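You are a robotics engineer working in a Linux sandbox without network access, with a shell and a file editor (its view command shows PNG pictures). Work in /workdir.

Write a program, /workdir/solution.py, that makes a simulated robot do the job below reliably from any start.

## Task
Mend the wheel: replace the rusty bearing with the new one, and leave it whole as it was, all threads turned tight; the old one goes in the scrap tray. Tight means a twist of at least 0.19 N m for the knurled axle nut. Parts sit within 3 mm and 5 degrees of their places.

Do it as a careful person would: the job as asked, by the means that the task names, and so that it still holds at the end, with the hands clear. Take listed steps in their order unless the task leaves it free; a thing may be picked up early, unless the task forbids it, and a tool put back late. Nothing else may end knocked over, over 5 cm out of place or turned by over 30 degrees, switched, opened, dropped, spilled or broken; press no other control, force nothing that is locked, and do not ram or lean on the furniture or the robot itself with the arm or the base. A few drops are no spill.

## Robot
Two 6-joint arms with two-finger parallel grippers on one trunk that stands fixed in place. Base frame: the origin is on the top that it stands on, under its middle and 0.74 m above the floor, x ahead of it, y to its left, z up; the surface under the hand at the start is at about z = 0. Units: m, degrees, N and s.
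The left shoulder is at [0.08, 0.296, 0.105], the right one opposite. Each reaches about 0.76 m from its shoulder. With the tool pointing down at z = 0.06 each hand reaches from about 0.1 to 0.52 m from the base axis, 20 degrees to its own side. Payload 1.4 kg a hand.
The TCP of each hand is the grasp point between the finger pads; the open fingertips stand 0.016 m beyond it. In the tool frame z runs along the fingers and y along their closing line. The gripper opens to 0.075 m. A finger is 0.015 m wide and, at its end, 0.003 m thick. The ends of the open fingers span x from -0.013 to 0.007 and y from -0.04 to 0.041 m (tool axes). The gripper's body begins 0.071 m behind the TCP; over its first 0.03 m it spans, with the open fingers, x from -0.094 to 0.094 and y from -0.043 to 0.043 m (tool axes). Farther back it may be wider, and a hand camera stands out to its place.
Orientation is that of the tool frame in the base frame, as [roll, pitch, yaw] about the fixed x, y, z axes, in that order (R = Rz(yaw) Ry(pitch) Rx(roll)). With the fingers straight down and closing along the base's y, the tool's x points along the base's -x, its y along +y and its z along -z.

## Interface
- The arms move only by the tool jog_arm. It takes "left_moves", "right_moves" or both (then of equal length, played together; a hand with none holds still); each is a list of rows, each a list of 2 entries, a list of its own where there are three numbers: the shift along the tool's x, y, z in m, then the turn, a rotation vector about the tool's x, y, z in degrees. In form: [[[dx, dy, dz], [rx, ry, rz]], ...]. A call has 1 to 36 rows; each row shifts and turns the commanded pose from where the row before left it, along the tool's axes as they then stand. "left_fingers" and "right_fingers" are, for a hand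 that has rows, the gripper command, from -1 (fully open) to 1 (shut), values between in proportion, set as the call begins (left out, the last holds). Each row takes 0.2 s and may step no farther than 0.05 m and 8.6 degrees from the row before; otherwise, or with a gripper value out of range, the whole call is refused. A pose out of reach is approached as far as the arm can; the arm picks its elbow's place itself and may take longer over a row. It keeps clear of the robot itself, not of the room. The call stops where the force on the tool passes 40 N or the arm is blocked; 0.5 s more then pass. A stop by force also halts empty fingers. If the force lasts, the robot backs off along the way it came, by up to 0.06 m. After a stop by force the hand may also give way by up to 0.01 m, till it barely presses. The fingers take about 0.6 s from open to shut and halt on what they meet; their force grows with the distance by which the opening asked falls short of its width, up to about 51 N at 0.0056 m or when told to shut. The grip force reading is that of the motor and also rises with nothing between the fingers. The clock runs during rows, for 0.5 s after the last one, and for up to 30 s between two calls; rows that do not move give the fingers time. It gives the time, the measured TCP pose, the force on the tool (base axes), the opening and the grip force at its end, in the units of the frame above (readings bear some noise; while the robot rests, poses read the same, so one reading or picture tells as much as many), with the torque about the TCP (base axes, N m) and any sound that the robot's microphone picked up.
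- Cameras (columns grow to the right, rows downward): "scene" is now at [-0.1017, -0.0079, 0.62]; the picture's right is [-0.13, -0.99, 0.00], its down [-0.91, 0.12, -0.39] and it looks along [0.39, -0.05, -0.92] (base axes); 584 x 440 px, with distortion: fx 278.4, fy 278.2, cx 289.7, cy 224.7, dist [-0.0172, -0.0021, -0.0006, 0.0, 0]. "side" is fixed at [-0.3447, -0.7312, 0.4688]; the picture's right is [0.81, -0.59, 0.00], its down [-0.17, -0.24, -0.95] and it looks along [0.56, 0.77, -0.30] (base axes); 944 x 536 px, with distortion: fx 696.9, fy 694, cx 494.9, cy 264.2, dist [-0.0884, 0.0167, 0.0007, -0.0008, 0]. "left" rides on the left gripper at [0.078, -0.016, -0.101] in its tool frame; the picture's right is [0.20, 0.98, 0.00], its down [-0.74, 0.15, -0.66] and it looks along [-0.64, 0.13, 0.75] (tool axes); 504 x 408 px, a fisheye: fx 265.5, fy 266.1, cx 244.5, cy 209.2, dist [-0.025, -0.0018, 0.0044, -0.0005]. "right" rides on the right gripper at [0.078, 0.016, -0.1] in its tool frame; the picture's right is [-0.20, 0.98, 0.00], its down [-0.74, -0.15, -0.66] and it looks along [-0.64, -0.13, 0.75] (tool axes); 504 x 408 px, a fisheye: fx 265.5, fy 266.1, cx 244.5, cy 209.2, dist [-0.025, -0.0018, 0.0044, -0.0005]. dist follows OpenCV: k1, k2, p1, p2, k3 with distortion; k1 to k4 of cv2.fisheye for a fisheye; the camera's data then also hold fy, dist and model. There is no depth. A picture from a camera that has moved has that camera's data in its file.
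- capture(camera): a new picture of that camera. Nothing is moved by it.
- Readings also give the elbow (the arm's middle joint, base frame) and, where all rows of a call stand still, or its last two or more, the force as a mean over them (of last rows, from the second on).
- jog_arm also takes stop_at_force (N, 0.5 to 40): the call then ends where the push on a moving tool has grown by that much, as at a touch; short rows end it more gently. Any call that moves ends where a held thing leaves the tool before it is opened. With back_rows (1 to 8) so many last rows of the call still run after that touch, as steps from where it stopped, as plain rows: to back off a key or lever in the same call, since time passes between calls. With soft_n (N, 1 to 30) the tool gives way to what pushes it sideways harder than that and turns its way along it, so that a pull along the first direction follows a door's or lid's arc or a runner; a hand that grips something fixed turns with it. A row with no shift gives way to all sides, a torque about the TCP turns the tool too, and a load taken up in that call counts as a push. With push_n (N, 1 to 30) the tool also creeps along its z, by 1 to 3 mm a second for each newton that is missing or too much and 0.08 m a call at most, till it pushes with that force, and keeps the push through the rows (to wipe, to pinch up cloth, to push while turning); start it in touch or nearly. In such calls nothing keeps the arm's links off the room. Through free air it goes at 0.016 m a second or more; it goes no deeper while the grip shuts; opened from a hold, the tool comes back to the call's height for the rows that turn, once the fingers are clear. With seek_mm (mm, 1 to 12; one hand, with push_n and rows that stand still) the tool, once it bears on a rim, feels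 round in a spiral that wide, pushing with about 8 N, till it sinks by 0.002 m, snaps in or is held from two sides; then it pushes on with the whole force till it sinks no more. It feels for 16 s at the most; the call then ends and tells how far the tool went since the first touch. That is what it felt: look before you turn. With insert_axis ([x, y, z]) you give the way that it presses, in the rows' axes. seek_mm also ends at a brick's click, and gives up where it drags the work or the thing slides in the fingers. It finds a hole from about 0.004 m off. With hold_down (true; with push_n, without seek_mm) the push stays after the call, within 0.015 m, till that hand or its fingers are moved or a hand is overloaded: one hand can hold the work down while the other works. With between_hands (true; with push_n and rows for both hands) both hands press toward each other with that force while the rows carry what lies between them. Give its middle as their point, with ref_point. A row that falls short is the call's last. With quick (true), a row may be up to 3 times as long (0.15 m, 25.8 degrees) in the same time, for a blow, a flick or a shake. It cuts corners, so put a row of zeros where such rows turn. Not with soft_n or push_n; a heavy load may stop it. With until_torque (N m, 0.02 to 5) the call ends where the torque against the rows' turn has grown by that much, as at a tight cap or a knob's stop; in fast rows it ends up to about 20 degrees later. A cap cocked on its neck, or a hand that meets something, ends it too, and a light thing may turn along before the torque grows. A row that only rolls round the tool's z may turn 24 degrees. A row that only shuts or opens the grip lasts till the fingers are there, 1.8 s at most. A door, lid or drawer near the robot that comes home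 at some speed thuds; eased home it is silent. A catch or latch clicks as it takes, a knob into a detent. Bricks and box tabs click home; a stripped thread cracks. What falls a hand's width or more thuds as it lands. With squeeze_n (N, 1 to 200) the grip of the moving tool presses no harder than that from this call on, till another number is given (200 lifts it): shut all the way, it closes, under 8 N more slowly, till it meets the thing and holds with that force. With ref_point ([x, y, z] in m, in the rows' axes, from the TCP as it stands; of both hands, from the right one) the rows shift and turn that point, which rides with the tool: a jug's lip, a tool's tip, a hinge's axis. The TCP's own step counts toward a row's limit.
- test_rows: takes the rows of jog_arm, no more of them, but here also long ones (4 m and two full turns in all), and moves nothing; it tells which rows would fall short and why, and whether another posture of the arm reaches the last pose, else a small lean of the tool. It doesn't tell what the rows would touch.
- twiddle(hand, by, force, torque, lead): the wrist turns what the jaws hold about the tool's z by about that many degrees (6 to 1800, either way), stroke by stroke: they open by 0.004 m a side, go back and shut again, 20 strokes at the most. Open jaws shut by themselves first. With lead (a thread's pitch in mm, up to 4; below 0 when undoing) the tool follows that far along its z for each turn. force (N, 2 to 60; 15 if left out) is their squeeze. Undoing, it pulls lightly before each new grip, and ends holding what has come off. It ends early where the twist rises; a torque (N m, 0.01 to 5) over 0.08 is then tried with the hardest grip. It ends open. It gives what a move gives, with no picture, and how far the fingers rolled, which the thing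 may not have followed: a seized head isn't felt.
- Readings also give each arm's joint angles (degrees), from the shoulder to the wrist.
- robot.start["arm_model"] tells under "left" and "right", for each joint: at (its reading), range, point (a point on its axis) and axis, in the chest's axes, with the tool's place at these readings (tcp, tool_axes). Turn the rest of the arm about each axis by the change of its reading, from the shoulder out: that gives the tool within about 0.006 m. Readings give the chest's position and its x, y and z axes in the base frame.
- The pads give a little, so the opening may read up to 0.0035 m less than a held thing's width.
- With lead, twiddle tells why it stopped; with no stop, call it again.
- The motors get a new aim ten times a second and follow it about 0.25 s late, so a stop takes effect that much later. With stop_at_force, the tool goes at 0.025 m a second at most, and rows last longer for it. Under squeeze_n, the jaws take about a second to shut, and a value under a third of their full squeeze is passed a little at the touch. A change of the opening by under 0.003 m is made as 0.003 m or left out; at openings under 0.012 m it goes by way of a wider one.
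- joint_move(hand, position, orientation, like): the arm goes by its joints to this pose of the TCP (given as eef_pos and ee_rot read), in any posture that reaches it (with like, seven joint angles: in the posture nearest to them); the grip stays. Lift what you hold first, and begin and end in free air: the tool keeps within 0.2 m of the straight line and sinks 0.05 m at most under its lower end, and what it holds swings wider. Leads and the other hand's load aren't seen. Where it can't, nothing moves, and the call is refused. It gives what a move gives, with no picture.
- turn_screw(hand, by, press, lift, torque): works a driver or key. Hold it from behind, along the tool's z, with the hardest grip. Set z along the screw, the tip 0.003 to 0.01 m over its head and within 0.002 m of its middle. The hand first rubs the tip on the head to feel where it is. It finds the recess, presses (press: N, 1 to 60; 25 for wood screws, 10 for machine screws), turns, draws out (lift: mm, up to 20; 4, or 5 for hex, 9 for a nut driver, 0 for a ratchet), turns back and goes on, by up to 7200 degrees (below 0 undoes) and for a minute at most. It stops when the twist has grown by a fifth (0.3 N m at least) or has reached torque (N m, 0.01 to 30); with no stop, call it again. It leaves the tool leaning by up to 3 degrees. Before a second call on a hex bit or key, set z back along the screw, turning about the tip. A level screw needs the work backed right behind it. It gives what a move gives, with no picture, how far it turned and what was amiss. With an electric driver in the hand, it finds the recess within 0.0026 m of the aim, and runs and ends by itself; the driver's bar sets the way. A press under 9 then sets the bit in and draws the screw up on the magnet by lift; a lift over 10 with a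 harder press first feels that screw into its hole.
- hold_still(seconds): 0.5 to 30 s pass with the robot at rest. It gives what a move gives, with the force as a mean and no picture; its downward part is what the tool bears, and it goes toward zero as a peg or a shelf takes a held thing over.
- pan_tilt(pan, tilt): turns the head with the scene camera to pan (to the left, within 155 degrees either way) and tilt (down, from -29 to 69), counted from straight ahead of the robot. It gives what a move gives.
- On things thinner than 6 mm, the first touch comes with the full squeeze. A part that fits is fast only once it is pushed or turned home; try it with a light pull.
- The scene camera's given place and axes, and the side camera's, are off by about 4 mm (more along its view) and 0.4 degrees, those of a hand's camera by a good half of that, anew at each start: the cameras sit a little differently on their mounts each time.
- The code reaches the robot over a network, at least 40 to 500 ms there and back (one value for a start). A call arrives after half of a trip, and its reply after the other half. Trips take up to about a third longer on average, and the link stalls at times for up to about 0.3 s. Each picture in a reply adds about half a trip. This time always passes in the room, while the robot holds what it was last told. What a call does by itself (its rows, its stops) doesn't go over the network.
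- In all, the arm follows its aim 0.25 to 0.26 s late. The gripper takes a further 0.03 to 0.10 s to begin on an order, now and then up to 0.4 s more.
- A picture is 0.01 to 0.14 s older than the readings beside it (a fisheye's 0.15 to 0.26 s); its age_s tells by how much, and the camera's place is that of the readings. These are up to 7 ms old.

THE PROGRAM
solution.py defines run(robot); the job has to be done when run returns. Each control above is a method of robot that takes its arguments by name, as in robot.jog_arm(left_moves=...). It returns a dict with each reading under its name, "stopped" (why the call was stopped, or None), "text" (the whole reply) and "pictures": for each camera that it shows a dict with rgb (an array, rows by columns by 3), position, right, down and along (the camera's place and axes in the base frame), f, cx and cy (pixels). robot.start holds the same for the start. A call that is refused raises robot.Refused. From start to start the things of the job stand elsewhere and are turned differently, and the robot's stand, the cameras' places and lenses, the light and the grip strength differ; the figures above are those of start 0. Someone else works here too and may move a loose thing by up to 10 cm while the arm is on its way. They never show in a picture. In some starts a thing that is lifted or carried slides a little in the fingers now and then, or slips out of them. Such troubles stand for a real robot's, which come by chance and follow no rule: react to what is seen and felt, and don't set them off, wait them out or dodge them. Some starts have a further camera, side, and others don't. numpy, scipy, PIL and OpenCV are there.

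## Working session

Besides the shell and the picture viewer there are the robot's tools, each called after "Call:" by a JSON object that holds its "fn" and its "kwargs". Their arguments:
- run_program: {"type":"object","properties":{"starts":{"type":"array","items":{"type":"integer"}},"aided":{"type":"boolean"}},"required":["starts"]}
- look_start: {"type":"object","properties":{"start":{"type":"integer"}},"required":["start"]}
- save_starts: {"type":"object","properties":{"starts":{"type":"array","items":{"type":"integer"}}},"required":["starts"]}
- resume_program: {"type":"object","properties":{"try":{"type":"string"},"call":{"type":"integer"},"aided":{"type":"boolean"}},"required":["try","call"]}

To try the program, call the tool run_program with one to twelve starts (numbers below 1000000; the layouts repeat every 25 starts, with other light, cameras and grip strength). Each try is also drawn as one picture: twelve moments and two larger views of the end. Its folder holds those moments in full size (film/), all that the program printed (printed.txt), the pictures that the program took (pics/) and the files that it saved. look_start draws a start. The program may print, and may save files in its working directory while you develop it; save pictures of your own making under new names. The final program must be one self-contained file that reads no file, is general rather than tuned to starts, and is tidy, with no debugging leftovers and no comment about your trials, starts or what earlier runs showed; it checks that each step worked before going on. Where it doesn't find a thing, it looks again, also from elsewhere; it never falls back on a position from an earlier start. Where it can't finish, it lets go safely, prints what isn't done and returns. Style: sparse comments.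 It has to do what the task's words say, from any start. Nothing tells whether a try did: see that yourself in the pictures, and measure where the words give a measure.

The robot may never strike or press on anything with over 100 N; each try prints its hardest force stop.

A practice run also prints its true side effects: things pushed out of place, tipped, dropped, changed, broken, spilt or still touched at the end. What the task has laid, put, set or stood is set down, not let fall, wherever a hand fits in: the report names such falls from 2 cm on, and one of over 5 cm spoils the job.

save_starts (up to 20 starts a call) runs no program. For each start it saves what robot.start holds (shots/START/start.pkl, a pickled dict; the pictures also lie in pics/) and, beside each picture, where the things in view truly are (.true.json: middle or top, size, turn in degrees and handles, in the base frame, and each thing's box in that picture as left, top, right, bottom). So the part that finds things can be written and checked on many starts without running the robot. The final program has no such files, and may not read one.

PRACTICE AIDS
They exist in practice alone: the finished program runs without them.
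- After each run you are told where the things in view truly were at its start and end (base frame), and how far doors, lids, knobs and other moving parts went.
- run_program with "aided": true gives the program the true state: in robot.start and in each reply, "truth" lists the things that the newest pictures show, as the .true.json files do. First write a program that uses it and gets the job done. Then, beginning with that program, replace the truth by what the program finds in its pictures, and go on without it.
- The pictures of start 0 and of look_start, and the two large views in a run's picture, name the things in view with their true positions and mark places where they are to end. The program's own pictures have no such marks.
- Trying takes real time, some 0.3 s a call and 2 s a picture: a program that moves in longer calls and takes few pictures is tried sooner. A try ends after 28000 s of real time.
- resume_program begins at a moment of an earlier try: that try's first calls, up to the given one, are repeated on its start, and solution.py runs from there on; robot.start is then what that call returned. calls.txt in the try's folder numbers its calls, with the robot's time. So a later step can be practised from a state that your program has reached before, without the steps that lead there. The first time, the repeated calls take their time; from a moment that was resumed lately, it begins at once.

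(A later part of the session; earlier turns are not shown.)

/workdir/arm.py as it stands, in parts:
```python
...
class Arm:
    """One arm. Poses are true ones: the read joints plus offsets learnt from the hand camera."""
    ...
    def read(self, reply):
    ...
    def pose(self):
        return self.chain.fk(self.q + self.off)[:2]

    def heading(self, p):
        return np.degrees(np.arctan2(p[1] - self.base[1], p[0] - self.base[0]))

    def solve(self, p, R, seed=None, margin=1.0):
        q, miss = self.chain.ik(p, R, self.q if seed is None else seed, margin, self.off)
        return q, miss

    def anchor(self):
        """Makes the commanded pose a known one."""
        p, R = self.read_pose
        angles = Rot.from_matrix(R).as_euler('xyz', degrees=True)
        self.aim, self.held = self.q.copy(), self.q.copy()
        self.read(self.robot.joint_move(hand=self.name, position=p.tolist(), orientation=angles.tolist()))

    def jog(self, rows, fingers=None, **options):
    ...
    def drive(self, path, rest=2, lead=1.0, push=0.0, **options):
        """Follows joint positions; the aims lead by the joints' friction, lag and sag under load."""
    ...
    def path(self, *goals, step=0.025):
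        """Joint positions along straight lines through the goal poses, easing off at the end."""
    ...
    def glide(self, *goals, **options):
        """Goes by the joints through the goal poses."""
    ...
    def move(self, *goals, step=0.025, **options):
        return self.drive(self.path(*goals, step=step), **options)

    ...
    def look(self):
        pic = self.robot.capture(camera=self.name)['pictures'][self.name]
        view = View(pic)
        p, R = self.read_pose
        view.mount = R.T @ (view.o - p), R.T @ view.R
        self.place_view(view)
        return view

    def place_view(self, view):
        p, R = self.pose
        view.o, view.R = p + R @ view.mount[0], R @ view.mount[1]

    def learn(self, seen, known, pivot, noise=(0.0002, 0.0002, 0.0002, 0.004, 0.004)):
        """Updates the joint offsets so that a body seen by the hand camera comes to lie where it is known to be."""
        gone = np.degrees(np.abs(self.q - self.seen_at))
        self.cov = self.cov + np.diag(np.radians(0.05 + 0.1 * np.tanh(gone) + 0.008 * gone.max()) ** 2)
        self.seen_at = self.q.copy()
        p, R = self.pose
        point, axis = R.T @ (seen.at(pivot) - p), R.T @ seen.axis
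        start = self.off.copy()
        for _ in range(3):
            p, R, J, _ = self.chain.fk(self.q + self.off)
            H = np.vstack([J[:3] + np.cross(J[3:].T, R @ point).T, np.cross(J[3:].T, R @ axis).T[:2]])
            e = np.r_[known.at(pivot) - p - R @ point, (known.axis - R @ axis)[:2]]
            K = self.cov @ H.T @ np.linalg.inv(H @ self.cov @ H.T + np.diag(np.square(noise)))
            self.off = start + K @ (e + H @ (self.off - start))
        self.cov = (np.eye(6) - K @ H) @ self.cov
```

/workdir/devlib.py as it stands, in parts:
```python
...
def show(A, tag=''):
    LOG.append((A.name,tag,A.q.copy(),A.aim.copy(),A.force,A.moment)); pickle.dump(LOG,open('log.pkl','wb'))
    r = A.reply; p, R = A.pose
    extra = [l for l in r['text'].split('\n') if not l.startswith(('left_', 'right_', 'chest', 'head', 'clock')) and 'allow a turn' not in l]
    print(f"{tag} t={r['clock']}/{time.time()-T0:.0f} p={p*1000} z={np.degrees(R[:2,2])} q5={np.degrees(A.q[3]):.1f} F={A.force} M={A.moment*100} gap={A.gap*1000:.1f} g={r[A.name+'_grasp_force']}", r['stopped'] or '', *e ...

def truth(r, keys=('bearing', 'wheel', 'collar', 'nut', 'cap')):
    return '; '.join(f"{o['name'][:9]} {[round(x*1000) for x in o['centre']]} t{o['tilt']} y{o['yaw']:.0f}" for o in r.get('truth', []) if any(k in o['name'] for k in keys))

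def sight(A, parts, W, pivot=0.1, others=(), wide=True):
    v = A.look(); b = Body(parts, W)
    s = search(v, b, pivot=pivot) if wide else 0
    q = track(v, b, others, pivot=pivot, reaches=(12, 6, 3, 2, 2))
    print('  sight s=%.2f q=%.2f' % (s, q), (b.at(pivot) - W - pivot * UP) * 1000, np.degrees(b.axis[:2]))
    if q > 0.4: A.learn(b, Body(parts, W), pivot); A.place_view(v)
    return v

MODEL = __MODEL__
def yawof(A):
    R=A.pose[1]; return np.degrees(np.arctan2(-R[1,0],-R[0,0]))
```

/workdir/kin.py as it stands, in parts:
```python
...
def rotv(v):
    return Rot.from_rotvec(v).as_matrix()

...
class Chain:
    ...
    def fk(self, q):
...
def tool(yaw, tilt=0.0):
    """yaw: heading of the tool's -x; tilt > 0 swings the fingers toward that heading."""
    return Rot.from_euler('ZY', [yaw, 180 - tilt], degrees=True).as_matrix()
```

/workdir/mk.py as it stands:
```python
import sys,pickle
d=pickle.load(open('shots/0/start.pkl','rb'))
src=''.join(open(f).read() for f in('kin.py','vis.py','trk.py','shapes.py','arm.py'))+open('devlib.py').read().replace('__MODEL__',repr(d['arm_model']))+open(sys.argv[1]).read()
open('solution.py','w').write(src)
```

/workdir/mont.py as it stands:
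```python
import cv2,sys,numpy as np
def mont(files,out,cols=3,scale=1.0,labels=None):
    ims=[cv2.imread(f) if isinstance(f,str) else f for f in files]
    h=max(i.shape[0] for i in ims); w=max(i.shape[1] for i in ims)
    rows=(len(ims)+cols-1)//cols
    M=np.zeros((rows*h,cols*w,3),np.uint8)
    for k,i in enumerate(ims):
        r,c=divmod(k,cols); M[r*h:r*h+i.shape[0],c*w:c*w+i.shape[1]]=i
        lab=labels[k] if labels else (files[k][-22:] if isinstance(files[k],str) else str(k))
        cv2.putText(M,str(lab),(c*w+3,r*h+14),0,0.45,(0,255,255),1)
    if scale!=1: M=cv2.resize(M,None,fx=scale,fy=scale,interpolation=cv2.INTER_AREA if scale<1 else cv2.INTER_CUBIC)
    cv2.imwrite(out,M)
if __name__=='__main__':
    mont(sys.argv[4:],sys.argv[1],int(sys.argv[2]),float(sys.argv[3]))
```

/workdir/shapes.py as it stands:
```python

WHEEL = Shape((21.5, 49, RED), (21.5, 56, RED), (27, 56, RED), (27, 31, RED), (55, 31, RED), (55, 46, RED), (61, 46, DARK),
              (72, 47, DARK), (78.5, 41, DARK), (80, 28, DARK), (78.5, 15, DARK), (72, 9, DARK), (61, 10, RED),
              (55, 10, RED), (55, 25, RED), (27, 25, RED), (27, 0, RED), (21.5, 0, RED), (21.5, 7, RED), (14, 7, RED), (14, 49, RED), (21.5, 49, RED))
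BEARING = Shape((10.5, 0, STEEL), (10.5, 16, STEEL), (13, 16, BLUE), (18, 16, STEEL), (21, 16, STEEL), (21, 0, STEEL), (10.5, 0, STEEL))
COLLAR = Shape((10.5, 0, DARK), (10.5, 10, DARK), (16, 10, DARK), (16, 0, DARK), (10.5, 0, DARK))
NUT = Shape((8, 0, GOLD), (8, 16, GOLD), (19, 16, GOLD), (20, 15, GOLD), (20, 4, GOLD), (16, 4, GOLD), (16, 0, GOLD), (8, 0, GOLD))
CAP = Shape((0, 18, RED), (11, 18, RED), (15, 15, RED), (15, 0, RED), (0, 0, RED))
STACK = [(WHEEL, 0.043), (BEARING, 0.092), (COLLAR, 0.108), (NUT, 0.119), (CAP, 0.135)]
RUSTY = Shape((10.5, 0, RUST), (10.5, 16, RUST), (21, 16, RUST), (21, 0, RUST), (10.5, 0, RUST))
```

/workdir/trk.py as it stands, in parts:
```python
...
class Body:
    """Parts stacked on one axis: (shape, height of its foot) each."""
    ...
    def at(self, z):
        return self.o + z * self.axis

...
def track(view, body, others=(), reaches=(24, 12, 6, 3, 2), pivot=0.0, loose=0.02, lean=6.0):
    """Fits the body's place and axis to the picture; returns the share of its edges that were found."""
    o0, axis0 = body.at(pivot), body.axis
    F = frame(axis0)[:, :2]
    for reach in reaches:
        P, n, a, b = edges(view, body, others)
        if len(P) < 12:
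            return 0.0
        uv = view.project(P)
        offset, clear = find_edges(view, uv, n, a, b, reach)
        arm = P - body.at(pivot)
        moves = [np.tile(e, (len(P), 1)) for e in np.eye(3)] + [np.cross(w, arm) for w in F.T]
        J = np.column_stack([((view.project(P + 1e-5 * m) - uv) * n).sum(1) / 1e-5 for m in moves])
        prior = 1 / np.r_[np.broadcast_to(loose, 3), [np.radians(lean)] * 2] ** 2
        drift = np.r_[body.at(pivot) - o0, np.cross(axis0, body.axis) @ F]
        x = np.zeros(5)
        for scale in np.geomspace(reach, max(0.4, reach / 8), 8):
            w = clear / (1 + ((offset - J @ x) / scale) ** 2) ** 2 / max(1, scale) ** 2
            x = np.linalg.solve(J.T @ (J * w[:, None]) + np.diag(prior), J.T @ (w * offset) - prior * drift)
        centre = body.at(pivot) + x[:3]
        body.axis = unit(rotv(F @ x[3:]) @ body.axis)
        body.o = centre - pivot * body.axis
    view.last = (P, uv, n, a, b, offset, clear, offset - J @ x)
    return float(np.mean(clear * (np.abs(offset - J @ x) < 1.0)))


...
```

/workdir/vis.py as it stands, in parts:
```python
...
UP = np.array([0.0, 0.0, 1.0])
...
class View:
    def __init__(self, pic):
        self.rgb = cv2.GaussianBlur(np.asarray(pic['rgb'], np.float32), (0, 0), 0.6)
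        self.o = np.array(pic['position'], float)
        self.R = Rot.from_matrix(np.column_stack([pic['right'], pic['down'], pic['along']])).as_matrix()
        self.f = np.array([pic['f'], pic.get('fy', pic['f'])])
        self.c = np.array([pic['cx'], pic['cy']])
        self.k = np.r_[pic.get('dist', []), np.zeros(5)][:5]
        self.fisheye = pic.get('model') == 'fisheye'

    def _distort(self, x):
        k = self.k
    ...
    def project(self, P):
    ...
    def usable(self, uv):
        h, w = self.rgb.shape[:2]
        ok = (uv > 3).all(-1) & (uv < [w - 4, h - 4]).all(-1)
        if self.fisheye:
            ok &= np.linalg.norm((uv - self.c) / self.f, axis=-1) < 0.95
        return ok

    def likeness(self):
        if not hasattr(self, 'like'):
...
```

```bash
cd /workdir && python3 - <<'E'
s=open('vis.py').read()
s=s.replace("        self.fisheye = pic.get('model') == 'fisheye'\n","        self.fisheye = pic.get('model') == 'fisheye'\n        self.hidden = np.zeros(self.rgb.shape[:2], np.uint8)\n")
s=s.replace("""        return ok

""","""        ij = np.rint(uv * ok[..., None]).astype(int)
        return ok & (self.hidden[ij[..., 1], ij[..., 0]] == 0)

    def hide(self, P):
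        hull = cv2.convexHull(np.rint(self.project(P)).astype(np.int32))
        cv2.fillConvexPoly(self.hidden, hull, 1)
        cv2.polylines(self.hidden, [hull], True, 1, 5)

""")
open('vis.py','w').write(s)
s=open('trk.py').read()
s=s.replace("    view.last =","    info = J.T @ (J * w[:, None]) * 100 / max(len(P), 100) + np.diag(prior)\n    T = np.eye(5)\n    T[3:, 3:] = np.cross(F.T, body.axis).T[:2]\n    body.cov = T @ np.linalg.inv(info) @ T.T\n    view.last =")
open('trk.py','w').write(s)
s=open('arm.py').read()
s=s.replace("        self.place_view(view)\n        return view\n","""        self.place_view(view)
        p, R = self.pose
        for side in (-1, 1):
            finger = (FINGER + [0, self.gap / 2, 0]) * [1, side, 1]
            view.hide(p + finger[:8] @ R.T)
            view.hide(p + finger[4:] @ R.T)
        view.hide(p + RAIL @ R.T)
        return view
""")
s=s.replace("STILL = ","""FINGER = np.array([(5, 0, 16), (5, 3, 16), (-4.4, 0, 16), (-4.4, 3, 16), (7, 0, -11), (7, 7, -11), (-28, 0, -11), (-28, 7, -11),
                   (7, 25, -54), (-64, 25, -54), (7, 0, -71), (7, 25, -71), (-79, 0, -71), (-79, 25, -71)]) / 1000
RAIL = np.array([(7, y, z) for y in (-50, 50) for z in (-64, -110)]) / 1000
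STILL = """)
s=s.replace("noise=(0.0002, 0.0002, 0.0002, 0.004, 0.004)","noise=(0.0002, 0.0002, 0.0002, 0.003, 0.003)")
s=s.replace("H @ self.cov @ H.T + np.diag(np.square(noise))","H @ self.cov @ H.T + seen.cov + np.diag(np.square(noise))")
open('arm.py','w').write(s)
s=open('devlib.py').read()
s=s.replace("def sight(A, parts, W, pivot=0.1, others=(), wide=True):","def sight(A, parts, W, pivot=0.1, others=(), wide=True, free=0.0002):")
s=s.replace("np.degrees(b.axis[:2]))\n    if q > 0.4: A.learn(b, Body(parts, W), pivot); A.place_view(v)\n    return v",
"np.degrees(b.axis[:2]),'sd',np.sqrt(np.diag(b.cov))*[1000,1000,1000,57,57])\n    p,R=A.pose; rel=R.T@(b.at(pivot)-p)\n    if q > 0.4: A.learn(b, Body(parts, W), pivot, (free,free,0.0002,0.003,0.003)); A.place_view(v)\n    p,R=A.pose\n    return (p+R@rel)*[1,1,0]")
s+='''
def inhand(A,shape,o,ax):
    v=A.look(); p,R=A.pose; b=Body([(shape,0)],p+R@o,R@ax)
    q=track(v,b,reaches=(8,4,2,2),pivot=shape.height,loose=0.003,lean=3)
    o2,ax2=R.T@(b.o-p),R.T@b.axis
    print('  inhand q=%.2f'%q,o*1000,'->',o2*1000,np.degrees(ax[:2]),'->',np.degrees(ax2[:2]),'sd',np.sqrt(np.diag(b.cov))*[1000,1000,1000,57,57],'world foot',b.o*1000,np.degrees(b.axis[:2]))
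    return (o2,ax2) if q>0.4 else (o,ax)
def carry(o,ax,P,R):
    R=rotv(np.cross(R@ax,UP))@R
    return P-R@o,R
'''
open('devlib.py','w').write(s)
E
cat > e14.py <<'E'
def run(robot):
    L=Arm(robot,'left',MODEL['left']); L.anchor()
    L.off=np.radians([1.055, -0.519, 1.119, -0.826, 2.403, -0.243]); L.cov*=0.05
    W=np.array([0.165,0.05,0]); az=L.heading(W)
    def tr(*keys): 
        t=robot.capture(camera='side'); print('   ',truth(t,keys))
    def state(tag): print('STATE',tag,np.degrees(L.off).round(3).tolist())
    L.jog([STILL]*2,fingers=-1); p,R=L.pose; L.move((p+[0,0,0.06],R))
    def fetch(shape,P,zg,tilt,key,load=0):
        P=np.array([*P,0.]); R=tool(L.heading(P),tilt); parts=[(shape,0)]
        L.glide((P+[0,0,zg+0.07],R),fingers=-1)
        P=sight(L,parts,P,pivot=shape.height,free=0.05)
        L.move((P+[0,0,zg+0.025]-0.006*R[:,2],R),step=0.015)
        P=sight(L,parts,P,pivot=shape.height,free=0.05)
        G=P+[0,0,zg]-0.006*R[:,2]
        L.move((G,R),step=0.006); show(L,'at')
        L.jog([STILL]*4,fingers=1); show(L,'grip'); p,R=L.pose
        o,ax=inhand(L,shape,R.T@(P-p)*[1,0,1],R.T@UP)
        L.load=load
        L.move((np.r_[G[:2],0.17],R),step=0.02); show(L,'up'); tr(key)
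        return inhand(L,shape,o,ax)
    def put(shape,o,ax,tilt,zs,key):
        R=tool(az,tilt)
        L.glide(carry(o,ax,np.array([0.27,0.26,0.155]),tool(-10,tilt)),carry(o,ax,W+[0,0,0.155],R)); 
        L.move(carry(o,ax,W+[0,0,0.15],R)); show(L,'above')
        o,ax=inhand(L,shape,o,ax); tr(key)
        for z in zs:
            g=carry(o,ax,W+[0,0,z],R); L.move(g,step=0.004); show(L,'down %g lag %s'%(z,(L.pose[0]-g[0])*1000)); tr(key)
        return o,ax
    o,ax=fetch(WHEEL,(0.119,0.563),0.044,15,'wheel',5.8)
    put(WHEEL,o,ax,15,(0.146,0.13,0.11,0.08,0.055,0.047,0.04),'wheel')
    L.load=0; L.jog([STILL]*2,fingers=-1); p,R=L.pose; L.move((p+[0,0,0.03],R),(W+[0,0,0.19],R)); tr('wheel')
    sight(L,STACK[:1],W,pivot=0.09); state('wheel on')
    for k,shape,P,zg,zs,key in ((2,BEARING,(0.25,0.457),0.019,(0.146,0.135,0.122,0.11,0.1,0.094,0.088),'bearing'),(3,COLLAR,(0.269,0.387),0.0115,(0.146,0.135,0.122,0.112,0.104),'collar')):
        L.glide((np.array([0.27,0.26,0.18]),tool(-10,10)))
        o,ax=fetch(shape,P,zg,8,key)
        put(shape,o,ax,8,zs,key)
        L.jog([STILL]*2,fingers=-1); p,R=L.pose; L.move((W+[0,0,0.18],R)); tr(key)
        sight(L,STACK[:k],W,pivot=0.1); state(key)
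    L.glide((np.array([0.27,0.26,0.18]),tool(-10,10)))
    o,ax=fetch(NUT,(0.272,0.317),0.014,0,'knurl')
    put(NUT,o,ax,0,(0.146,),'knurl'); print('HOLD',o.tolist(),ax.tolist())
    state('end')
E
python3 mk.py e14.py; wc -l runs/015_start0/calls.txt; tail -1 runs/015_start0/calls.txt
```

```text
222 runs/015_start0/calls.txt
222 406.5 s jog_arm
```

Call:
{"fn": "resume_program", "kwargs": {"try": "015_start0", "call": 222, "aided": true}}

```text
start 0: the program ran to its end; ended at 571 s after 114 calls; force stops 0; side effects: axle nut is still touched; picture: runs/016_start0/film.png
truly, at the start (base frame, m): bearing middle [0.041, -0.127, 0.008], turned -161.0 degrees; sack truck wheel middle [0.165, 0.05, 0.071], turned -90.0 degrees; bearing middle [0.165, 0.05, 0.1], turned -90.0 degrees; spacer collar middle [0.165, 0.05, 0.113], turned -90.0 degrees; knurled axle nut middle [0.165, 0.05, 0.127], turned -90.0 degrees; hub cap middle [0.165, 0.05, 0.144], turned -90.0 degrees; scrap tray inside top [0.26, -0.22, 0.004], turned -90.0 degrees; leaflet middle [0.398, 0.096, 0.133], turned -91.0 degrees; scrap tray middle [0.26, -0.22, 0.018], turned -90.0 degrees; deadbolt middle [0.665, -0.01, 0.01], turned -11.0 degrees
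truly, at the end (base frame, m): sack truck wheel middle [0.165, 0.05, 0.071], turned -85.0 degrees; bearing middle [0.165, 0.05, 0.1], turned -90.0 degrees; spacer collar middle [0.165, 0.05, 0.113], turned -85.0 degrees; knurled axle nut middle [0.168, 0.045, 0.151], turned -110.0 degrees; hub cap middle [0.265, 0.25, 0.009], turned -36.0 degrees; rusty bearing middle [0.268, -0.219, 0.012], turned -22.0 degrees; scrap tray inside top [0.265, -0.225, 0.004], turned -91.0 degrees; scrap tray middle [0.265, -0.225, 0.018], turned -91.0 degrees; leaflet middle [0.413, 0.095, 0.133], turned -94.0 degrees
truly, parts that move: way bar (green end pushed in: it drives in; red: o slides from -5 (shut) to 5 (open) mm: 5 at the start, 5 to 5 on the way, 5 at the end; electric cross screwdriver shaft turns from 0 (shut) to 360 (open) degrees: -0 at the start, -0 to -0 on the way, -0 at the end
441 p=[167.   50.9 166.7] z=[ 2.1 -4.9] q5=80.6 F=[-4.5  5.2 -3.9] M=[ 7. -3.  7.] gap=30.0 g=50.9 
    spacer co [162, 55, 147] t3 y-85
down 0.135 lag [ 0.2 -1.6 -0.2] t=533.1/446 p=[166.9  49.2 154.6] z=[ 1.7 -5. ] q5=77.9 F=[ 1.9 -4.9  3.9] M=[5. 1. 8.] gap=30.0 g=51.1 
    spacer co [162, 53, 135] t3 y-85
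down 0.122 lag [ 1.4 -4.6 -0.8] t=535.7/452 p=[168.   46.2 141.1] z=[ 2.3 -5.5] q5=74.1 F=[ 3.1 -6.   2.9] M=[2. 4. 3.] gap=30.0 g=50.8 
    spacer co [164, 51, 121] t3 y-85
down 0.112 lag [ 2.2 -5.4  1.6] t=538.1/457 p=[168.9  45.5 133.4] z=[ 2.5 -5.9] q5=72.0 F=[ 2.8 -6.2  3.5] M=[ 3. -2. -5.] gap=30.0 g=51.0 
    spacer co [165, 50, 114] t2 y-85
down 0.104 lag [ 2.4 -5.3  8.9] t=540.5/463 p=[169.1  45.6 132.8] z=[ 2.8 -7.2] q5=70.5 F=[ 0.6 -5.9  7.6] M=[ 2. -7.  4.] gap=30.0 g=50.7 
    spacer co [165, 50, 113] t1 y-85
    spacer co [165, 50, 113] t0 y-85
  sight s=0.65 q=0.75 [ 2.6 -4.   6.1] [-0.3  1.1] sd [0.2 0.3 0.5 0.4 0.5]
STATE collar [1.409, -0.08, 0.425, -0.243, 2.428, -0.166]
  sight s=0.80 q=0.89 [ 2.   1.7 -7.6] [-2.6 -2.2] sd [0.6 0.3 1.3 2.2 2.1]
  sight s=0.85 q=0.92 [ 0.5 -0.1 -1. ] [-3.4 -2.5] sd [0.4 0.3 0.7 1.4 1.5]
at t=557.3/486 p=[270.3 314.2  23. ] z=[-0.1 -0.4] q5=49.7 F=[-0.8  1.5  5.2] M=[-21. -40.  -1.] gap=74.6 g=0.0 
grip t=559.2/489 p=[271.2 314.7  20.9] z=[-0.2 -0.1] q5=49.3 F=[1.1 1.8 4.7] M=[-17.  -2.  -6.] gap=38.2 g=51.0 
  inhand q=0.89 [-1.9  0.  20.9] -> [-3.6 -1.8 21.5] [ 0.2 -0.1] -> [0.9 0.1] sd [0.4 0.4 0.8 1.3 1.7] world foot [274.9 313.1  -0.6] [-0.7  0.1]
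up t=562.6/496 p=[271.3 316.7 168.8] z=[-0.6  0.1] q5=84.1 F=[-5.7 -1.3 -6.1] M=[-4. -7.  1.] gap=38.2 g=51.1 
    knurled a [275, 317, 155] t1 y-39
  inhand q=0.90 [-3.6 -1.8 21.5] -> [-3.5 -1.2 21.1] [0.9 0.1] -> [ 0.8 -0.2] sd [0.4 0.4 0.8 1.3 1.6] world foot [274.6 315.8 147.6] [-0.2 -0.4]
above t=568.5/507 p=[165.2  52.7 171.1] z=[-0.4  0.5] q5=85.6 F=[0.3 0.4 1.3] M=[ 5.  7. -5.] gap=38.2 g=51.3 
  inhand q=0.91 [-3.5 -1.2 21.1] -> [-3.8 -2.1 21.3] [ 0.8 -0.2] -> [ 0.5 -0.3] sd [0.5 0.4 0.9 1.7 1.6] world foot [164.7  48.6 149.7] [-0.1 -0.1]
    knurled a [167, 47, 154] t2 y-110
down 0.146 lag [-0.4 -3.2  1.5] t=571.0/513 p=[165.2  51.  168.8] z=[-0.3 -0. ] q5=84.6 F=[ 3.  -6.6  4. ] M=[ 7. -3.  5.] gap=38.2 g=50.6 
    knurled a [168, 45, 151] t2 y-110
HOLD [-0.0034599578684000867, -0.0011944727837413958, 0.02113138792541749] [0.014524595653669967, -0.0028654128708866765, -0.9998904067597493]
STATE end [1.3, 0.029, -0.975, 1.794, 1.463, -1.117]
```

```bash
cd /workdir && head -72 runs/016_start0/printed.txt | cut -c1-175 | sed 's/bearing \[165, 50, 42\] t0 y109; //; s/; rusty bea.*//'
```

```text
  sight s=0.83 q=0.82 [0.3 2.3 0.7] [ 2.7 -1.4] sd [0.3 0.2 0.5 0.5 0.5]
  sight s=0.72 q=0.75 [ 0.6 -1.2 -0. ] [ 1.6 -0.6] sd [0.3 0.2 0.3 0.4 0.3]
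at t=418.1/225 p=[125.7 557.7  50.3] z=[ 3.3 14.5] q5=44.3 F=[-2.5  1.1  3.1] M=[-9. -3. -6.] gap=74.9 g=0.0 
grip t=419.8/228 p=[125.1 557.6  49.4] z=[ 2.8 14.7] q5=44.0 F=[-3.  -0.7  3.7] M=[-10. -18.  -7.] gap=53.0 g=50.2 
  inhand q=0.64 [10.8 -0.  48.2] -> [11.  -1.1 47.8] [-15.    0.3] -> [-14.9  -0.3] sd [0.3 0.2 0.2 0.3 0.2] world foot [126.3 559.3   0.3] [ 0.6 -0.2]
up t=422.9/235 p=[127.1 556.3 171.9] z=[ 2.6 14.5] q5=72.6 F=[-1.4 -3.5 -9.1] M=[ 5. -3. -1.] gap=53.0 g=51.6 
    sack truc [119, 560, 150] t1 y57
  inhand q=0.71 [11.  -1.1 47.8] -> [11.6 -0.5 47.6] [-14.9  -0.3] -> [-15.4  -0.4] sd [0.3 0.2 0.2 0.3 0.2] world foot [127.4 557.3 123. ] [1.1 0.5]
above t=431.7/254 p=[165.2  52.5 199.7] z=[  5.3 -14.3] q5=78.3 F=[ 4.  -5.   0.2] M=[ 3. 10. -9.] gap=52.3 g=51.2 
  inhand q=0.67 [11.6 -0.5 47.6] -> [13.1 -2.2 49.8] [-15.4  -0.4] -> [-15.8  -0.3] sd [0.2 0.2 0.2 0.3 0.2] world foot [162.9  50.9 148.2] [ 0.5 -0.4]
    sack truc [169, 51, 176] t1 y-84
down 0.146 lag [0.2 0.7 0.8] t=433.2/260 p=[167.   52.7 198.3] z=[  5.6 -14.7] q5=77.5 F=[ 1.8 -5.7  0.4] M=[1. 8. 3.] gap=52.3 g=51.4 
    sack truc [170, 50, 175] t1 y-84
down 0.13 lag [-1.7  0.6  0.5] t=436.0/267 p=[165.1  52.6 182. ] z=[  5.6 -14.7] q5=73.7 F=[ 2.7 -3.5 -1.3] M=[ 2.  4. -7.] gap=52.3 g=51.3 
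    sack truc [169, 51, 159] t2 y-84
down 0.11 lag [-2.   2.   3.2] t=439.0/273 p=[164.8  53.9 164.7] z=[  5.5 -15.1] q5=69.5 F=[ 0.2 -4.4 -1.2] M=[5. 2. 4.] gap=52.3 g=51.0 
    sack truc [168, 52, 142] t1 y-84
down 0.08 lag [-4.8 -0.3  2.7] t=442.6/282 p=[162.1  51.7 134.2] z=[  5.1 -15.2] q5=62.6 F=[-0.3 -0.3  0.2] M=[ 6.  7. -1.] gap=52.3 g=51.2 
    sack truc [166, 50, 112] t1 y-84
down 0.055 lag [-4.4  0.3  3.2] t=446.0/290 p=[162.4  52.3 109.7] z=[  4.9 -15.1] q5=57.2 F=[-2.2 -0.6 -1.7] M=[4. 6. 2.] gap=52.3 g=51.4 
    sack truc [166, 50, 87] t1 y-84
down 0.047 lag [-4.7 -0.2  3.4] t=448.6/295 p=[162.2  51.8 101.9] z=[  4.8 -14.9] q5=55.6 F=[-2.8  0.4 -1.8] M=[5. 7. 4.] gap=52.3 g=50.7 
    sack truc [166, 50, 79] t1 y-84
down 0.04 lag [-5.1 -0.5  7.5] t=451.0/301 p=[161.7  51.5  99. ] z=[  4.6 -15. ] q5=54.9 F=[-1.3 -1.6  6.6] M=[16. 22.  3.] gap=52.3 g=50.9 
    sack truc [166, 50, 77] t0 y-84
    sack truc [165, 50, 71] t0 y-85
  sight s=0.74 q=0.90 [-8.3 -1.2 -1.5] [1.9 0.9] sd [0.2 0.2 0.6 0.5 0.5]
STATE wheel on [1.092, -0.075, 0.567, -0.219, 2.013, -0.182]
  sight s=0.72 q=0.73 [-0.   2.8 -5.6] [ 1.1 -0.6] sd [0.7 0.8 1.8 2.  1.9]
  sight s=0.69 q=0.74 [-0.7 -1.3  1.3] [ 0.9 -1.2] sd [0.5 0.5 1.  1.4 1.4]
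at t=469.6/328 p=[251.6 458.2  23.9] z=[6.1 5.2] q5=44.8 F=[-1.2  0.5  2.7] M=[-7.  1. -8.] gap=74.9 g=0.1 
grip t=471.4/330 p=[251.8 458.3  23.7] z=[6.1 5.2] q5=44.8 F=[-0.9  0.6  4.1] M=[-5. -7. -1.] gap=40.8 g=50.4 
  inhand q=0.64 [ 1.3 -0.  23.8] -> [ 1.6 -1.7 22.9] [-8.   0.1] -> [-8.2 -1.1] sd [0.6 0.8 1.  1.  1. ] world foot [254.  458.    0.8] [ 0.9 -0.8]
up t=474.8/336 p=[252.8 456.6 168.7] z=[5.6 4.9] q5=78.9 F=[-3.1 -1.8 -4.4] M=[  0. -11.  -2.] gap=40.8 g=51.1 
    bearing [250, 458, 153] t0 y18
  inhand q=0.65 [ 1.6 -1.7 22.9] -> [ 0.7 -1.5 23.1] [-8.2 -1.1] -> [-7.  -1.4] sd [0.5 0.6 0.8 0.8 0.9] world foot [255.5 457.1 145.7] [ 0.6 -1.5]
above t=482.3/349 p=[167.   51.7 172.5] z=[ 1.8 -6.9] q5=80.3 F=[ 3.2 -4.3  2.8] M=[ 3.  8. -5.] gap=40.8 g=51.1 
  inhand q=0.60 [ 0.7 -1.5 23.1] -> [ 0.2 -2.1 23.1] [-7.  -1.4] -> [-5.7 -1.9] sd [0.4 0.5 0.7 1.  0.8] world foot [165.7  48.3 149.6] [-1.3  0.9]
    bearing [166, 50, 153] t2 y-89
down 0.146 lag [-1.3  0.2 -0.7] t=483.9/354 p=[165.5  53.3 168.2] z=[ 0.2 -5.7] q5=81.0 F=[-1.4 -0.6  1.5] M=[-3. -7.  8.] gap=40.8 g=51.2 
    bearing [164, 52, 149] t3 y-89
down 0.135 lag [ 0.5 -1.7 -1.8] t=486.3/358 p=[167.3  51.4 156.1] z=[ 0.5 -5.9] q5=78.0 F=[ 1.2 -5.5  2.3] M=[ 2. 12.  4.] gap=40.8 g=51.4 
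    bearing [166, 50, 137] t3 y-89
down 0.122 lag [ 0.2 -2.3 -2.6] t=488.6/363 p=[166.9  50.7 142.3] z=[ 0.2 -5.8] q5=75.0 F=[ 1.4 -6.7  1.9] M=[10.  1. -3.] gap=40.8 g=51.0 
    bearing [166, 50, 123] t3 y-89
down 0.11 lag [ 0.  -2.1 -2.4] t=491.1/367 p=[166.8  51.  130.5] z=[ 0.5 -6.2] q5=71.9 F=[ 0.  -5.3  1.8] M=[ 3. -2.  4.] gap=40.8 g=50.7 
    bearing [165, 50, 111] t3 y-89
down 0.1 lag [-0.2 -2.2 -0.4] t=493.2/372 p=[166.6  50.8 122.5] z=[ 0.5 -6.5] q5=69.8 F=[ 0.7 -6.4  3.1] M=[ 6. -3.  1.] gap=40.8 g=51.4 
    bearing [165, 50, 103] t3 y-89
down 0.094 lag [-0.3 -1.9  4.2] t=495.4/378 p=[166.5  51.1 121.1] z=[ 0.8 -7.1] q5=68.7 F=[-0.4 -6.2  6.2] M=[16. -7. -2.] gap=40.8 g=51.1 
    bearing [165, 50, 102] t2 y-89
down 0.088 lag [-0.7 -2.1  9.7] t=497.8/385 p=[166.1  51.  120.6] z=[ 0.9 -7.3] q5=68.4 F=[-0.9 -3.  10.5] M=[ 21. -13.   0.] gap=40.8 g=50.6 
    bearing [165, 50, 102] t1 y-89
    bearing [165, 50, 100] t0 y-90
  sight s=0.69 q=0.81 [-1.9 -2.4  3.5] [0.4 1.4] sd [0.3 0.3 0.5 0.4 0.5]
STATE bearing [1.153, 0.336, 0.081, -0.024, 2.234, -0.134]
  sight s=0.33 q=0.48 [ 2.1  3.5 -6.2] [2.3 2.4] sd [0.8 0.8 2.2 3.8 3.3]
  sight s=0.19 q=0.24 [ 0.2 -1.8  1.1] [ 3.3 -0.1] sd [0.9 0.6 1.7 3.1 3.1]
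at t=516.7/414 p=[276.9 391.3  21.3] z=[7.6 3.5] q5=43.7 F=[-1.2 -0.5  7.1] M=[17. 13. -5.] gap=74.6 g=0.0 
grip t=518.3/417 p=[275.3 395.3  20.4] z=[6.9 4.9] q5=43.5 F=[1.2 1.8 7.1] M=[-2. 12. -1.] gap=30.5 g=51.3 
  inhand q=0.29 [ 2.3 -0.  20.1] -> [ 1.8 -1.5 20.5] [-8.3  1.9] -> [-8.8  1.7] sd [0.9 0.9 1.5 2.  2.3] world foot [276.7 394.9  -0.2] [0.5 0.1]
up t=521.7/423 p=[275.3 390.1 169.9] z=[6.7 4.9] q5=78.8 F=[-3.8  0.2 -3.7] M=[ 0. -6. -5.] gap=30.0 g=51.1 
    spacer co [269, 387, 154] t0 y3
  inhand q=0.71 [ 2.3 -0.  20.1] -> [ 1.1 -1.4 21.9] [-8.3  1.9] -> [-6.2  0.2] sd [0.7 0.5 1.  1.2 1.5] world foot [277.4 390.3 148. ] [-1.  -2.3]
above t=528.3/435 p=[165.6  52.9 170. ] z=[ 2.6 -5.3] q5=80.8 F=[1.8 0.6 1.6] M=[ 4.  5. -7.] gap=30.0 g=50.9 
  inhand q=0.66 [ 1.1 -1.4 21.9] -> [ 1.6 -1.8 19.8] [-6.2  0.2] -> [-5.  -0.2] sd [0.6 0.6 1.2 1.5 1.6] world foot [164.2  51.9 150.2] [-0.9  0.6]
    spacer co [162, 57, 151] t3 y-85
down 0.146 lag [0.4 0.  0.8] t=530.7/441 p=[167.   50.9 166.7] z=[ 2.1 -4.9] q5=80.6 F=[-4.5  5.2 -3.9] M=[ 7. -3.  7.] gap=30.0 g=50.9 
    spacer co [162, 55, 147] t3 y-85
down 0.135 lag [ 0.2 -1.6 -0.2] t=533.1/446 p=[166.9  49.2 154.6] z=[ 1.7 -5. ] q5=77.9 F=[ 1.9 -4.9  3.9] M=[5. 1. 8.] gap=30.0 g=51.1 
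    spacer co [162, 53, 135] t3 y-85
down 0.122 lag [ 1.4 -4.6 -0.8] t=535.7/452 p=[168.   46.2 141.1] z=[ 2.3 -5.5] q5=74.1 F=[ 3.1 -6.   2.9] M=[2. 4. 3.] gap=30.0 g=50.8 
```

```bash
cd /workdir && cat > e15.py <<'E'
def run(robot):
    L=Arm(robot,'left',MODEL['left']); L.anchor()
    L.off=np.radians([1.409, -0.08, 0.425, -0.243, 2.428, -0.166]); L.cov*=0.05
    W=np.array([0.165,0.05,0]); az=L.heading(W)
    def tr(*keys): 
        t=robot.capture(camera='side'); print('   ',truth(t,keys))
    def state(tag): print('STATE',tag,np.degrees(L.off).round(3).tolist())
    o,ax=np.array([-0.00346, -0.0012, 0.0211]),np.array([0.0,0,-1])
    def look(parts):
        v=L.look(); p,R=L.pose; held=Body([(NUT,0)],p+R@o,R@ax); b=Body(parts,W)
        q=track(v,b,[held],pivot=0.1,reaches=(12,6,3,2,2)); print('  look q=%.2f'%q,(b.at(0.1)-W-0.1*UP)*1000,np.degrees(b.axis[:2])); L.learn(b,Body(parts,W),0.1)
    look(STACK[:3])
    R=tool(az,0)
    L.move(carry(o,ax,W+[0,0,0.146],R)); show(L); look(STACK[:3]); tr('knurl')
    L.move(carry(o,ax,W+[0,0,0.135],R),step=0.004); show(L); tr('knurl')
    def stroke(a0,a1,z0,z1,**k):
        n=int(abs(a1-a0)/7.5)+1; path=[]; q=L.q
        for s in np.arange(1,n+1)/n:
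            q=L.solve(*carry(o,ax,W+[0,0,z0+s*(z1-z0)],tool(az+a0+s*(a1-a0))),q)[0]; path.append(q)
        try: L.drive(path,**k)
        except Trouble as e: print('   STOP',e)
    stroke(0,95,0.135,0.135); show(L,'turned'); tr('knurl')
    R=tool(az+95)
    for z in (0.131,0.128,0.125,0.122):
        g=carry(o,ax,W+[0,0,z],R); L.move(g,step=0.003); show(L,'down %g lag %s'%(z,(L.pose[0]-g[0])*1000)); tr('knurl')
    z=0.124
    for k in range(16):
        stroke(95,-95,z,z-0.0008,until_torque=0.25); show(L,'stroke %d yaw %.1f'%(k,yawof(L)-az)); tr('knurl')
        if k==0: z=L.pose[0][2]-o[2]+0.0008; o=np.array([0,0,o[2]])
        z-=0.0008
        if L.reply['stopped']: break
        L.jog([STILL]*1,fingers=-0.5); 
        if k<2: tr('knurl')
        stroke(-95,95,z,z); L.jog([STILL]*3,fingers=1)
    a=yawof(L)-az
    for i in range(8):
        stroke(a,a-4,z,z); a-=4; show(L,'more yaw %.1f of %.1f'%(yawof(L)-az,a)); tr('knurl')
        if abs(L.moment[2])>0.45: break
    L.jog([STILL]*2,fingers=-1); tr('knurl')
    L.move((W+[0,0,0.165],tool(az+a)),(W+[0,0,0.18],tool(az,8))); sight(L,STACK[:4],W); state('end')
E
python3 mk.py e15.py; tail -1 runs/016_start0/calls.txt
```

```text
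336 571.1 s capture
```

Call:
{"fn": "resume_program", "kwargs": {"try": "016_start0", "call": 336, "aided": true}}

```text
start 0: the program ran to its end; ended at 778 s after 82 calls; force stops 0; side effects: none; picture: runs/017_start0/film.png
truly, at the start (base frame, m): bearing middle [0.041, -0.127, 0.008], turned -161.0 degrees; sack truck wheel middle [0.165, 0.05, 0.071], turned -90.0 degrees; bearing middle [0.165, 0.05, 0.1], turned -90.0 degrees; spacer collar middle [0.165, 0.05, 0.113], turned -90.0 degrees; knurled axle nut middle [0.165, 0.05, 0.127], turned -90.0 degrees; hub cap middle [0.165, 0.05, 0.144], turned -90.0 degrees; scrap tray inside top [0.26, -0.22, 0.004], turned -90.0 degrees; leaflet middle [0.398, 0.096, 0.133], turned -91.0 degrees; scrap tray middle [0.26, -0.22, 0.018], turned -90.0 degrees; deadbolt middle [0.665, -0.01, 0.01], turned -11.0 degrees
truly, at the end (base frame, m): sack truck wheel middle [0.165, 0.05, 0.071], turned -85.0 degrees; bearing middle [0.165, 0.05, 0.1], turned -85.0 degrees; spacer collar middle [0.165, 0.05, 0.113], turned -88.0 degrees; knurled axle nut middle [0.165, 0.05, 0.127], turned -80.0 degrees; hub cap middle [0.265, 0.25, 0.009], turned -36.0 degrees; rusty bearing middle [0.268, -0.219, 0.012], turned -22.0 degrees; scrap tray inside top [0.265, -0.225, 0.004], turned -91.0 degrees; scrap tray middle [0.265, -0.225, 0.018], turned -91.0 degrees; leaflet middle [0.414, 0.095, 0.133], turned -94.0 degrees
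truly, parts that move: way bar (green end pushed in: it drives in; red: o slides from -5 (shut) to 5 (open) mm: 5 at the start, 5 to 5 on the way, 5 at the end; electric cross screwdriver shaft turns from 0 (shut) to 360 (open) degrees: -0 at the start, -0 to -0 on the way, -0 at the end
 -94.5 t=608.3/316 p=[168.9  52.3 146. ] z=[0.8 0.4] q5=80.8 F=[ 3.4 -1.9  2.5] M=[-35. -18.   4.] gap=38.9 g=51.0 
    knurled a [165, 50, 134] t0 y-34
    knurled a [165, 50, 134] t0 y-34
stroke 2 yaw -94.6 t=625.2/337 p=[168.5  51.8 145.4] z=[0.8 0.3] q5=80.6 F=[ 3.  -4.9  4.3] M=[ 0. -2.  5.] gap=39.1 g=50.7 
    knurled a [165, 50, 134] t0 y135
stroke 3 yaw -94.6 t=643.9/357 p=[169.1  52.3 144.4] z=[0.9 0.7] q5=80.7 F=[ 2.1 -2.9  2.7] M=[-26. -16.   7.] gap=38.2 g=50.8 
    knurled a [165, 50, 133] t0 y-55
stroke 4 yaw -94.8 t=659.7/375 p=[169.   52.1 143.1] z=[1.2 0.6] q5=80.1 F=[ 1.  -2.1  2.5] M=[-34. -18.   8.] gap=38.9 g=50.3 
    knurled a [165, 50, 132] t0 y117
stroke 5 yaw -94.5 t=675.6/393 p=[169.6  52.2 142.2] z=[1.1 0.4] q5=79.9 F=[ 1.9 -1.1  1.9] M=[-50. -11.   7.] gap=39.1 g=50.4 
    knurled a [165, 50, 131] t0 y-73
stroke 6 yaw -94.9 t=691.1/417 p=[170.7  52.5 141.7] z=[1.2 0.8] q5=80.0 F=[ 2.9 -1.6  2.2] M=[-6. -6.  9.] gap=38.2 g=50.5 
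    knurled a [165, 50, 130] t0 y95
stroke 7 yaw -94.7 t=707.0/438 p=[169.   52.  140.8] z=[0.9 0.5] q5=79.7 F=[ 1.9 -3.2  3.9] M=[-27. -16.   9.] gap=38.9 g=50.5 
    knurled a [165, 50, 130] t0 y-93
stroke 8 yaw -95.2 t=722.9/459 p=[169.8  52.4 139.9] z=[1.1 0.3] q5=79.3 F=[ 2.  -2.8  5.2] M=[32.  8.  3.] gap=39.1 g=50.5 
    knurled a [165, 50, 129] t0 y76
stroke 9 yaw -95.9 t=739.7/486 p=[169.   52.  136.4] z=[0.6 0.8] q5=79.1 F=[ 3.6 -5.5  2.7] M=[ 7.  6. -5.] gap=38.4 g=49.7 
    knurled a [165, 50, 128] t0 y-117
stroke 10 yaw -94.6 t=755.6/511 p=[170.1  52.4 138.2] z=[1.1 0.8] q5=79.2 F=[ 1.5 -4.2  4.1] M=[-11.  -7.   9.] gap=39.1 g=50.6 
    knurled a [165, 50, 127] t0 y55
   STOP stopped in row 21 (left hand): the torque grew by the amount asked; the commanded pose is now the measured one
stroke 11 yaw -41.1 t=770.2/532 p=[167.5  54.  135.6] z=[0.3 1.4] q5=79.9 F=[-0.2  0.2  0.2] M=[-4. -1. -9.] gap=39.1 g=50.5 stopped in row 21 (left hand): the torque grew by the amount asked; the commanded pose is now the measured one stopped in row 21 (left hand): the torque grew by the amount asked; the commanded pose is now the measured one
    knurled a [165, 50, 127] t0 y-80
more yaw -41.7 of -45.1 t=771.6/535 p=[166.5  53.2 135.8] z=[0.3 0.6] q5=79.3 F=[ 5.9 -5.5  3.6] M=[21. 28. 54.] gap=39.1 g=50.2 
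    knurled a [165, 50, 127] t0 y-80
    knurled a [165, 50, 127] t0 y-80
  sight s=0.86 q=0.80 [ 3.6 -0.8 -0.3] [-0.3  0.3] sd [0.2 0.2 0.5 0.4 0.4]
STATE end [1.447, -0.15, 0.648, -0.367, 2.193, -0.006]
```

```bash
cd /workdir && head -24 runs/017_start0/printed.txt | cut -c1-175; cat > an4.py <<'E'
from dv import *
d=pickle.load(open('shots/0/start.pkl','rb'))
ch={n:Chain(d['arm_model'][n],np.array(d['chest position'])) for n in('left','right')}
X=[];Y=[]
for r in ('015','016','017'):
    for n,tag,q,aim,F,M in pickle.load(open(f'runs/{r}_start0/log.pkl','rb')):
        J=ch[n].fk(q)[2]; X.append(aim-q); Y.append(-J.T@np.r_[F,M])
X=np.array(X);Y=np.array(Y)
for j in range(6):
    A=np.c_[X[:,j],np.ones(len(X))]; c=np.linalg.lstsq(A,Y[:,j],rcond=None)[0]; print(j,c,np.std(Y[:,j]-A@c),np.std(Y[:,j]))
E
python3 an4.py
```

```text
  look q=0.75 [-0.2  0.3  0.5] [ 0.  -0.6]
 t=572.0/250 p=[165.   52.3 162.9] z=[-0.5  0.4] q5=85.8 F=[ 1.  -0.9 -3.9] M=[-3. -9.  5.] gap=38.2 g=50.5 
  look q=0.77 [-1.9  0.3  0.6] [ 0.3 -0.7]
    knurled a [165, 48, 152] t3 y-111
 t=574.5/256 p=[165.7  52.4 152.7] z=[-0.1  0.2] q5=83.3 F=[ 4.4 -6.8  2.6] M=[ 5. 11. -3.] gap=38.2 g=50.2 
    knurled a [164, 49, 142] t3 y-111
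turned t=578.5/263 p=[163.9  50.5 152.6] z=[0.3 0.7] q5=82.8 F=[ 2.6 -4.6  2.5] M=[10. -2. -3.] gap=38.2 g=50.7 
    knurled a [163, 48, 143] t3 y-16
down 0.131 lag [ 1.1  0.7 -4. ] t=579.9/268 p=[162.5  50.1 148.1] z=[0.3 0.6] q5=81.7 F=[ 4.2 -4.9  2.5] M=[12. -7.  4.] gap=38.2 g=50.7 
    knurled a [162, 48, 139] t3 y-17
down 0.128 lag [ 2.5  1.  -3.4] t=581.3/272 p=[163.8  50.5 145.7] z=[0.2 0.6] q5=81.3 F=[ 1.8 -4.   1.9] M=[10. -6. -8.] gap=38.2 g=50.5 
    knurled a [162, 48, 137] t3 y-16
down 0.125 lag [ 0.9  0.2 -0.7] t=582.6/276 p=[162.3  49.6 145.4] z=[0.5 0.2] q5=80.6 F=[ 4.6 -3.5  3.3] M=[ 5.  5. -5.] gap=38.2 g=50.3 
    knurled a [162, 48, 136] t2 y-16
down 0.122 lag [2.2 1.  1.7] t=584.0/279 p=[163.6  50.4 144.8] z=[ 0.7 -0.2] q5=80.1 F=[ 2.3 -5.   4.4] M=[14. -8.  3.] gap=38.2 g=50.8 
    knurled a [162, 48, 136] t2 y-16
stroke 0 yaw -95.0 t=590.6/292 p=[167.5  51.5 146.4] z=[-0.1  0.1] q5=81.1 F=[ 2.1 -3.3  4.4] M=[-5.  0.  8.] gap=38.2 g=51.1 
    knurled a [165, 50, 135] t0 y154
    knurled a [165, 50, 135] t0 y154
stroke 1 yaw -94.5 t=608.3/316 p=[168.9  52.3 146. ] z=[0.8 0.4] q5=80.8 F=[ 3.4 -1.9  2.5] M=[-35. -18.   4.] gap=38.9 g=51.0 
    knurled a [165, 50, 134] t0 y-34
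    knurled a [165, 50, 134] t0 y-34
stroke 2 yaw -94.6 t=625.2/337 p=[168.5  51.8 145.4] z=[0.8 0.3] q5=80.6 F=[ 3.  -4.9  4.3] M=[ 0. -2.  5.] gap=39.1 g=50.7 
    knurled a [165, 50, 134] t0 y135
0 [37.232  0.03 ] 0.3019561852266886 0.42051751554700406
1 [24.526  0.393] 0.7576719902812921 0.8564603299322736
2 [83.877  0.351] 0.7188973647558039 1.3204858846373757
3 [-6.123  0.321] 0.7509452744148679 0.7541848890400172
4 [ 8.61  -0.016] 0.2625464444958192 0.28807826028172656
5 [5.996 0.012] 0.10175463713733972 0.11807175219068688
```

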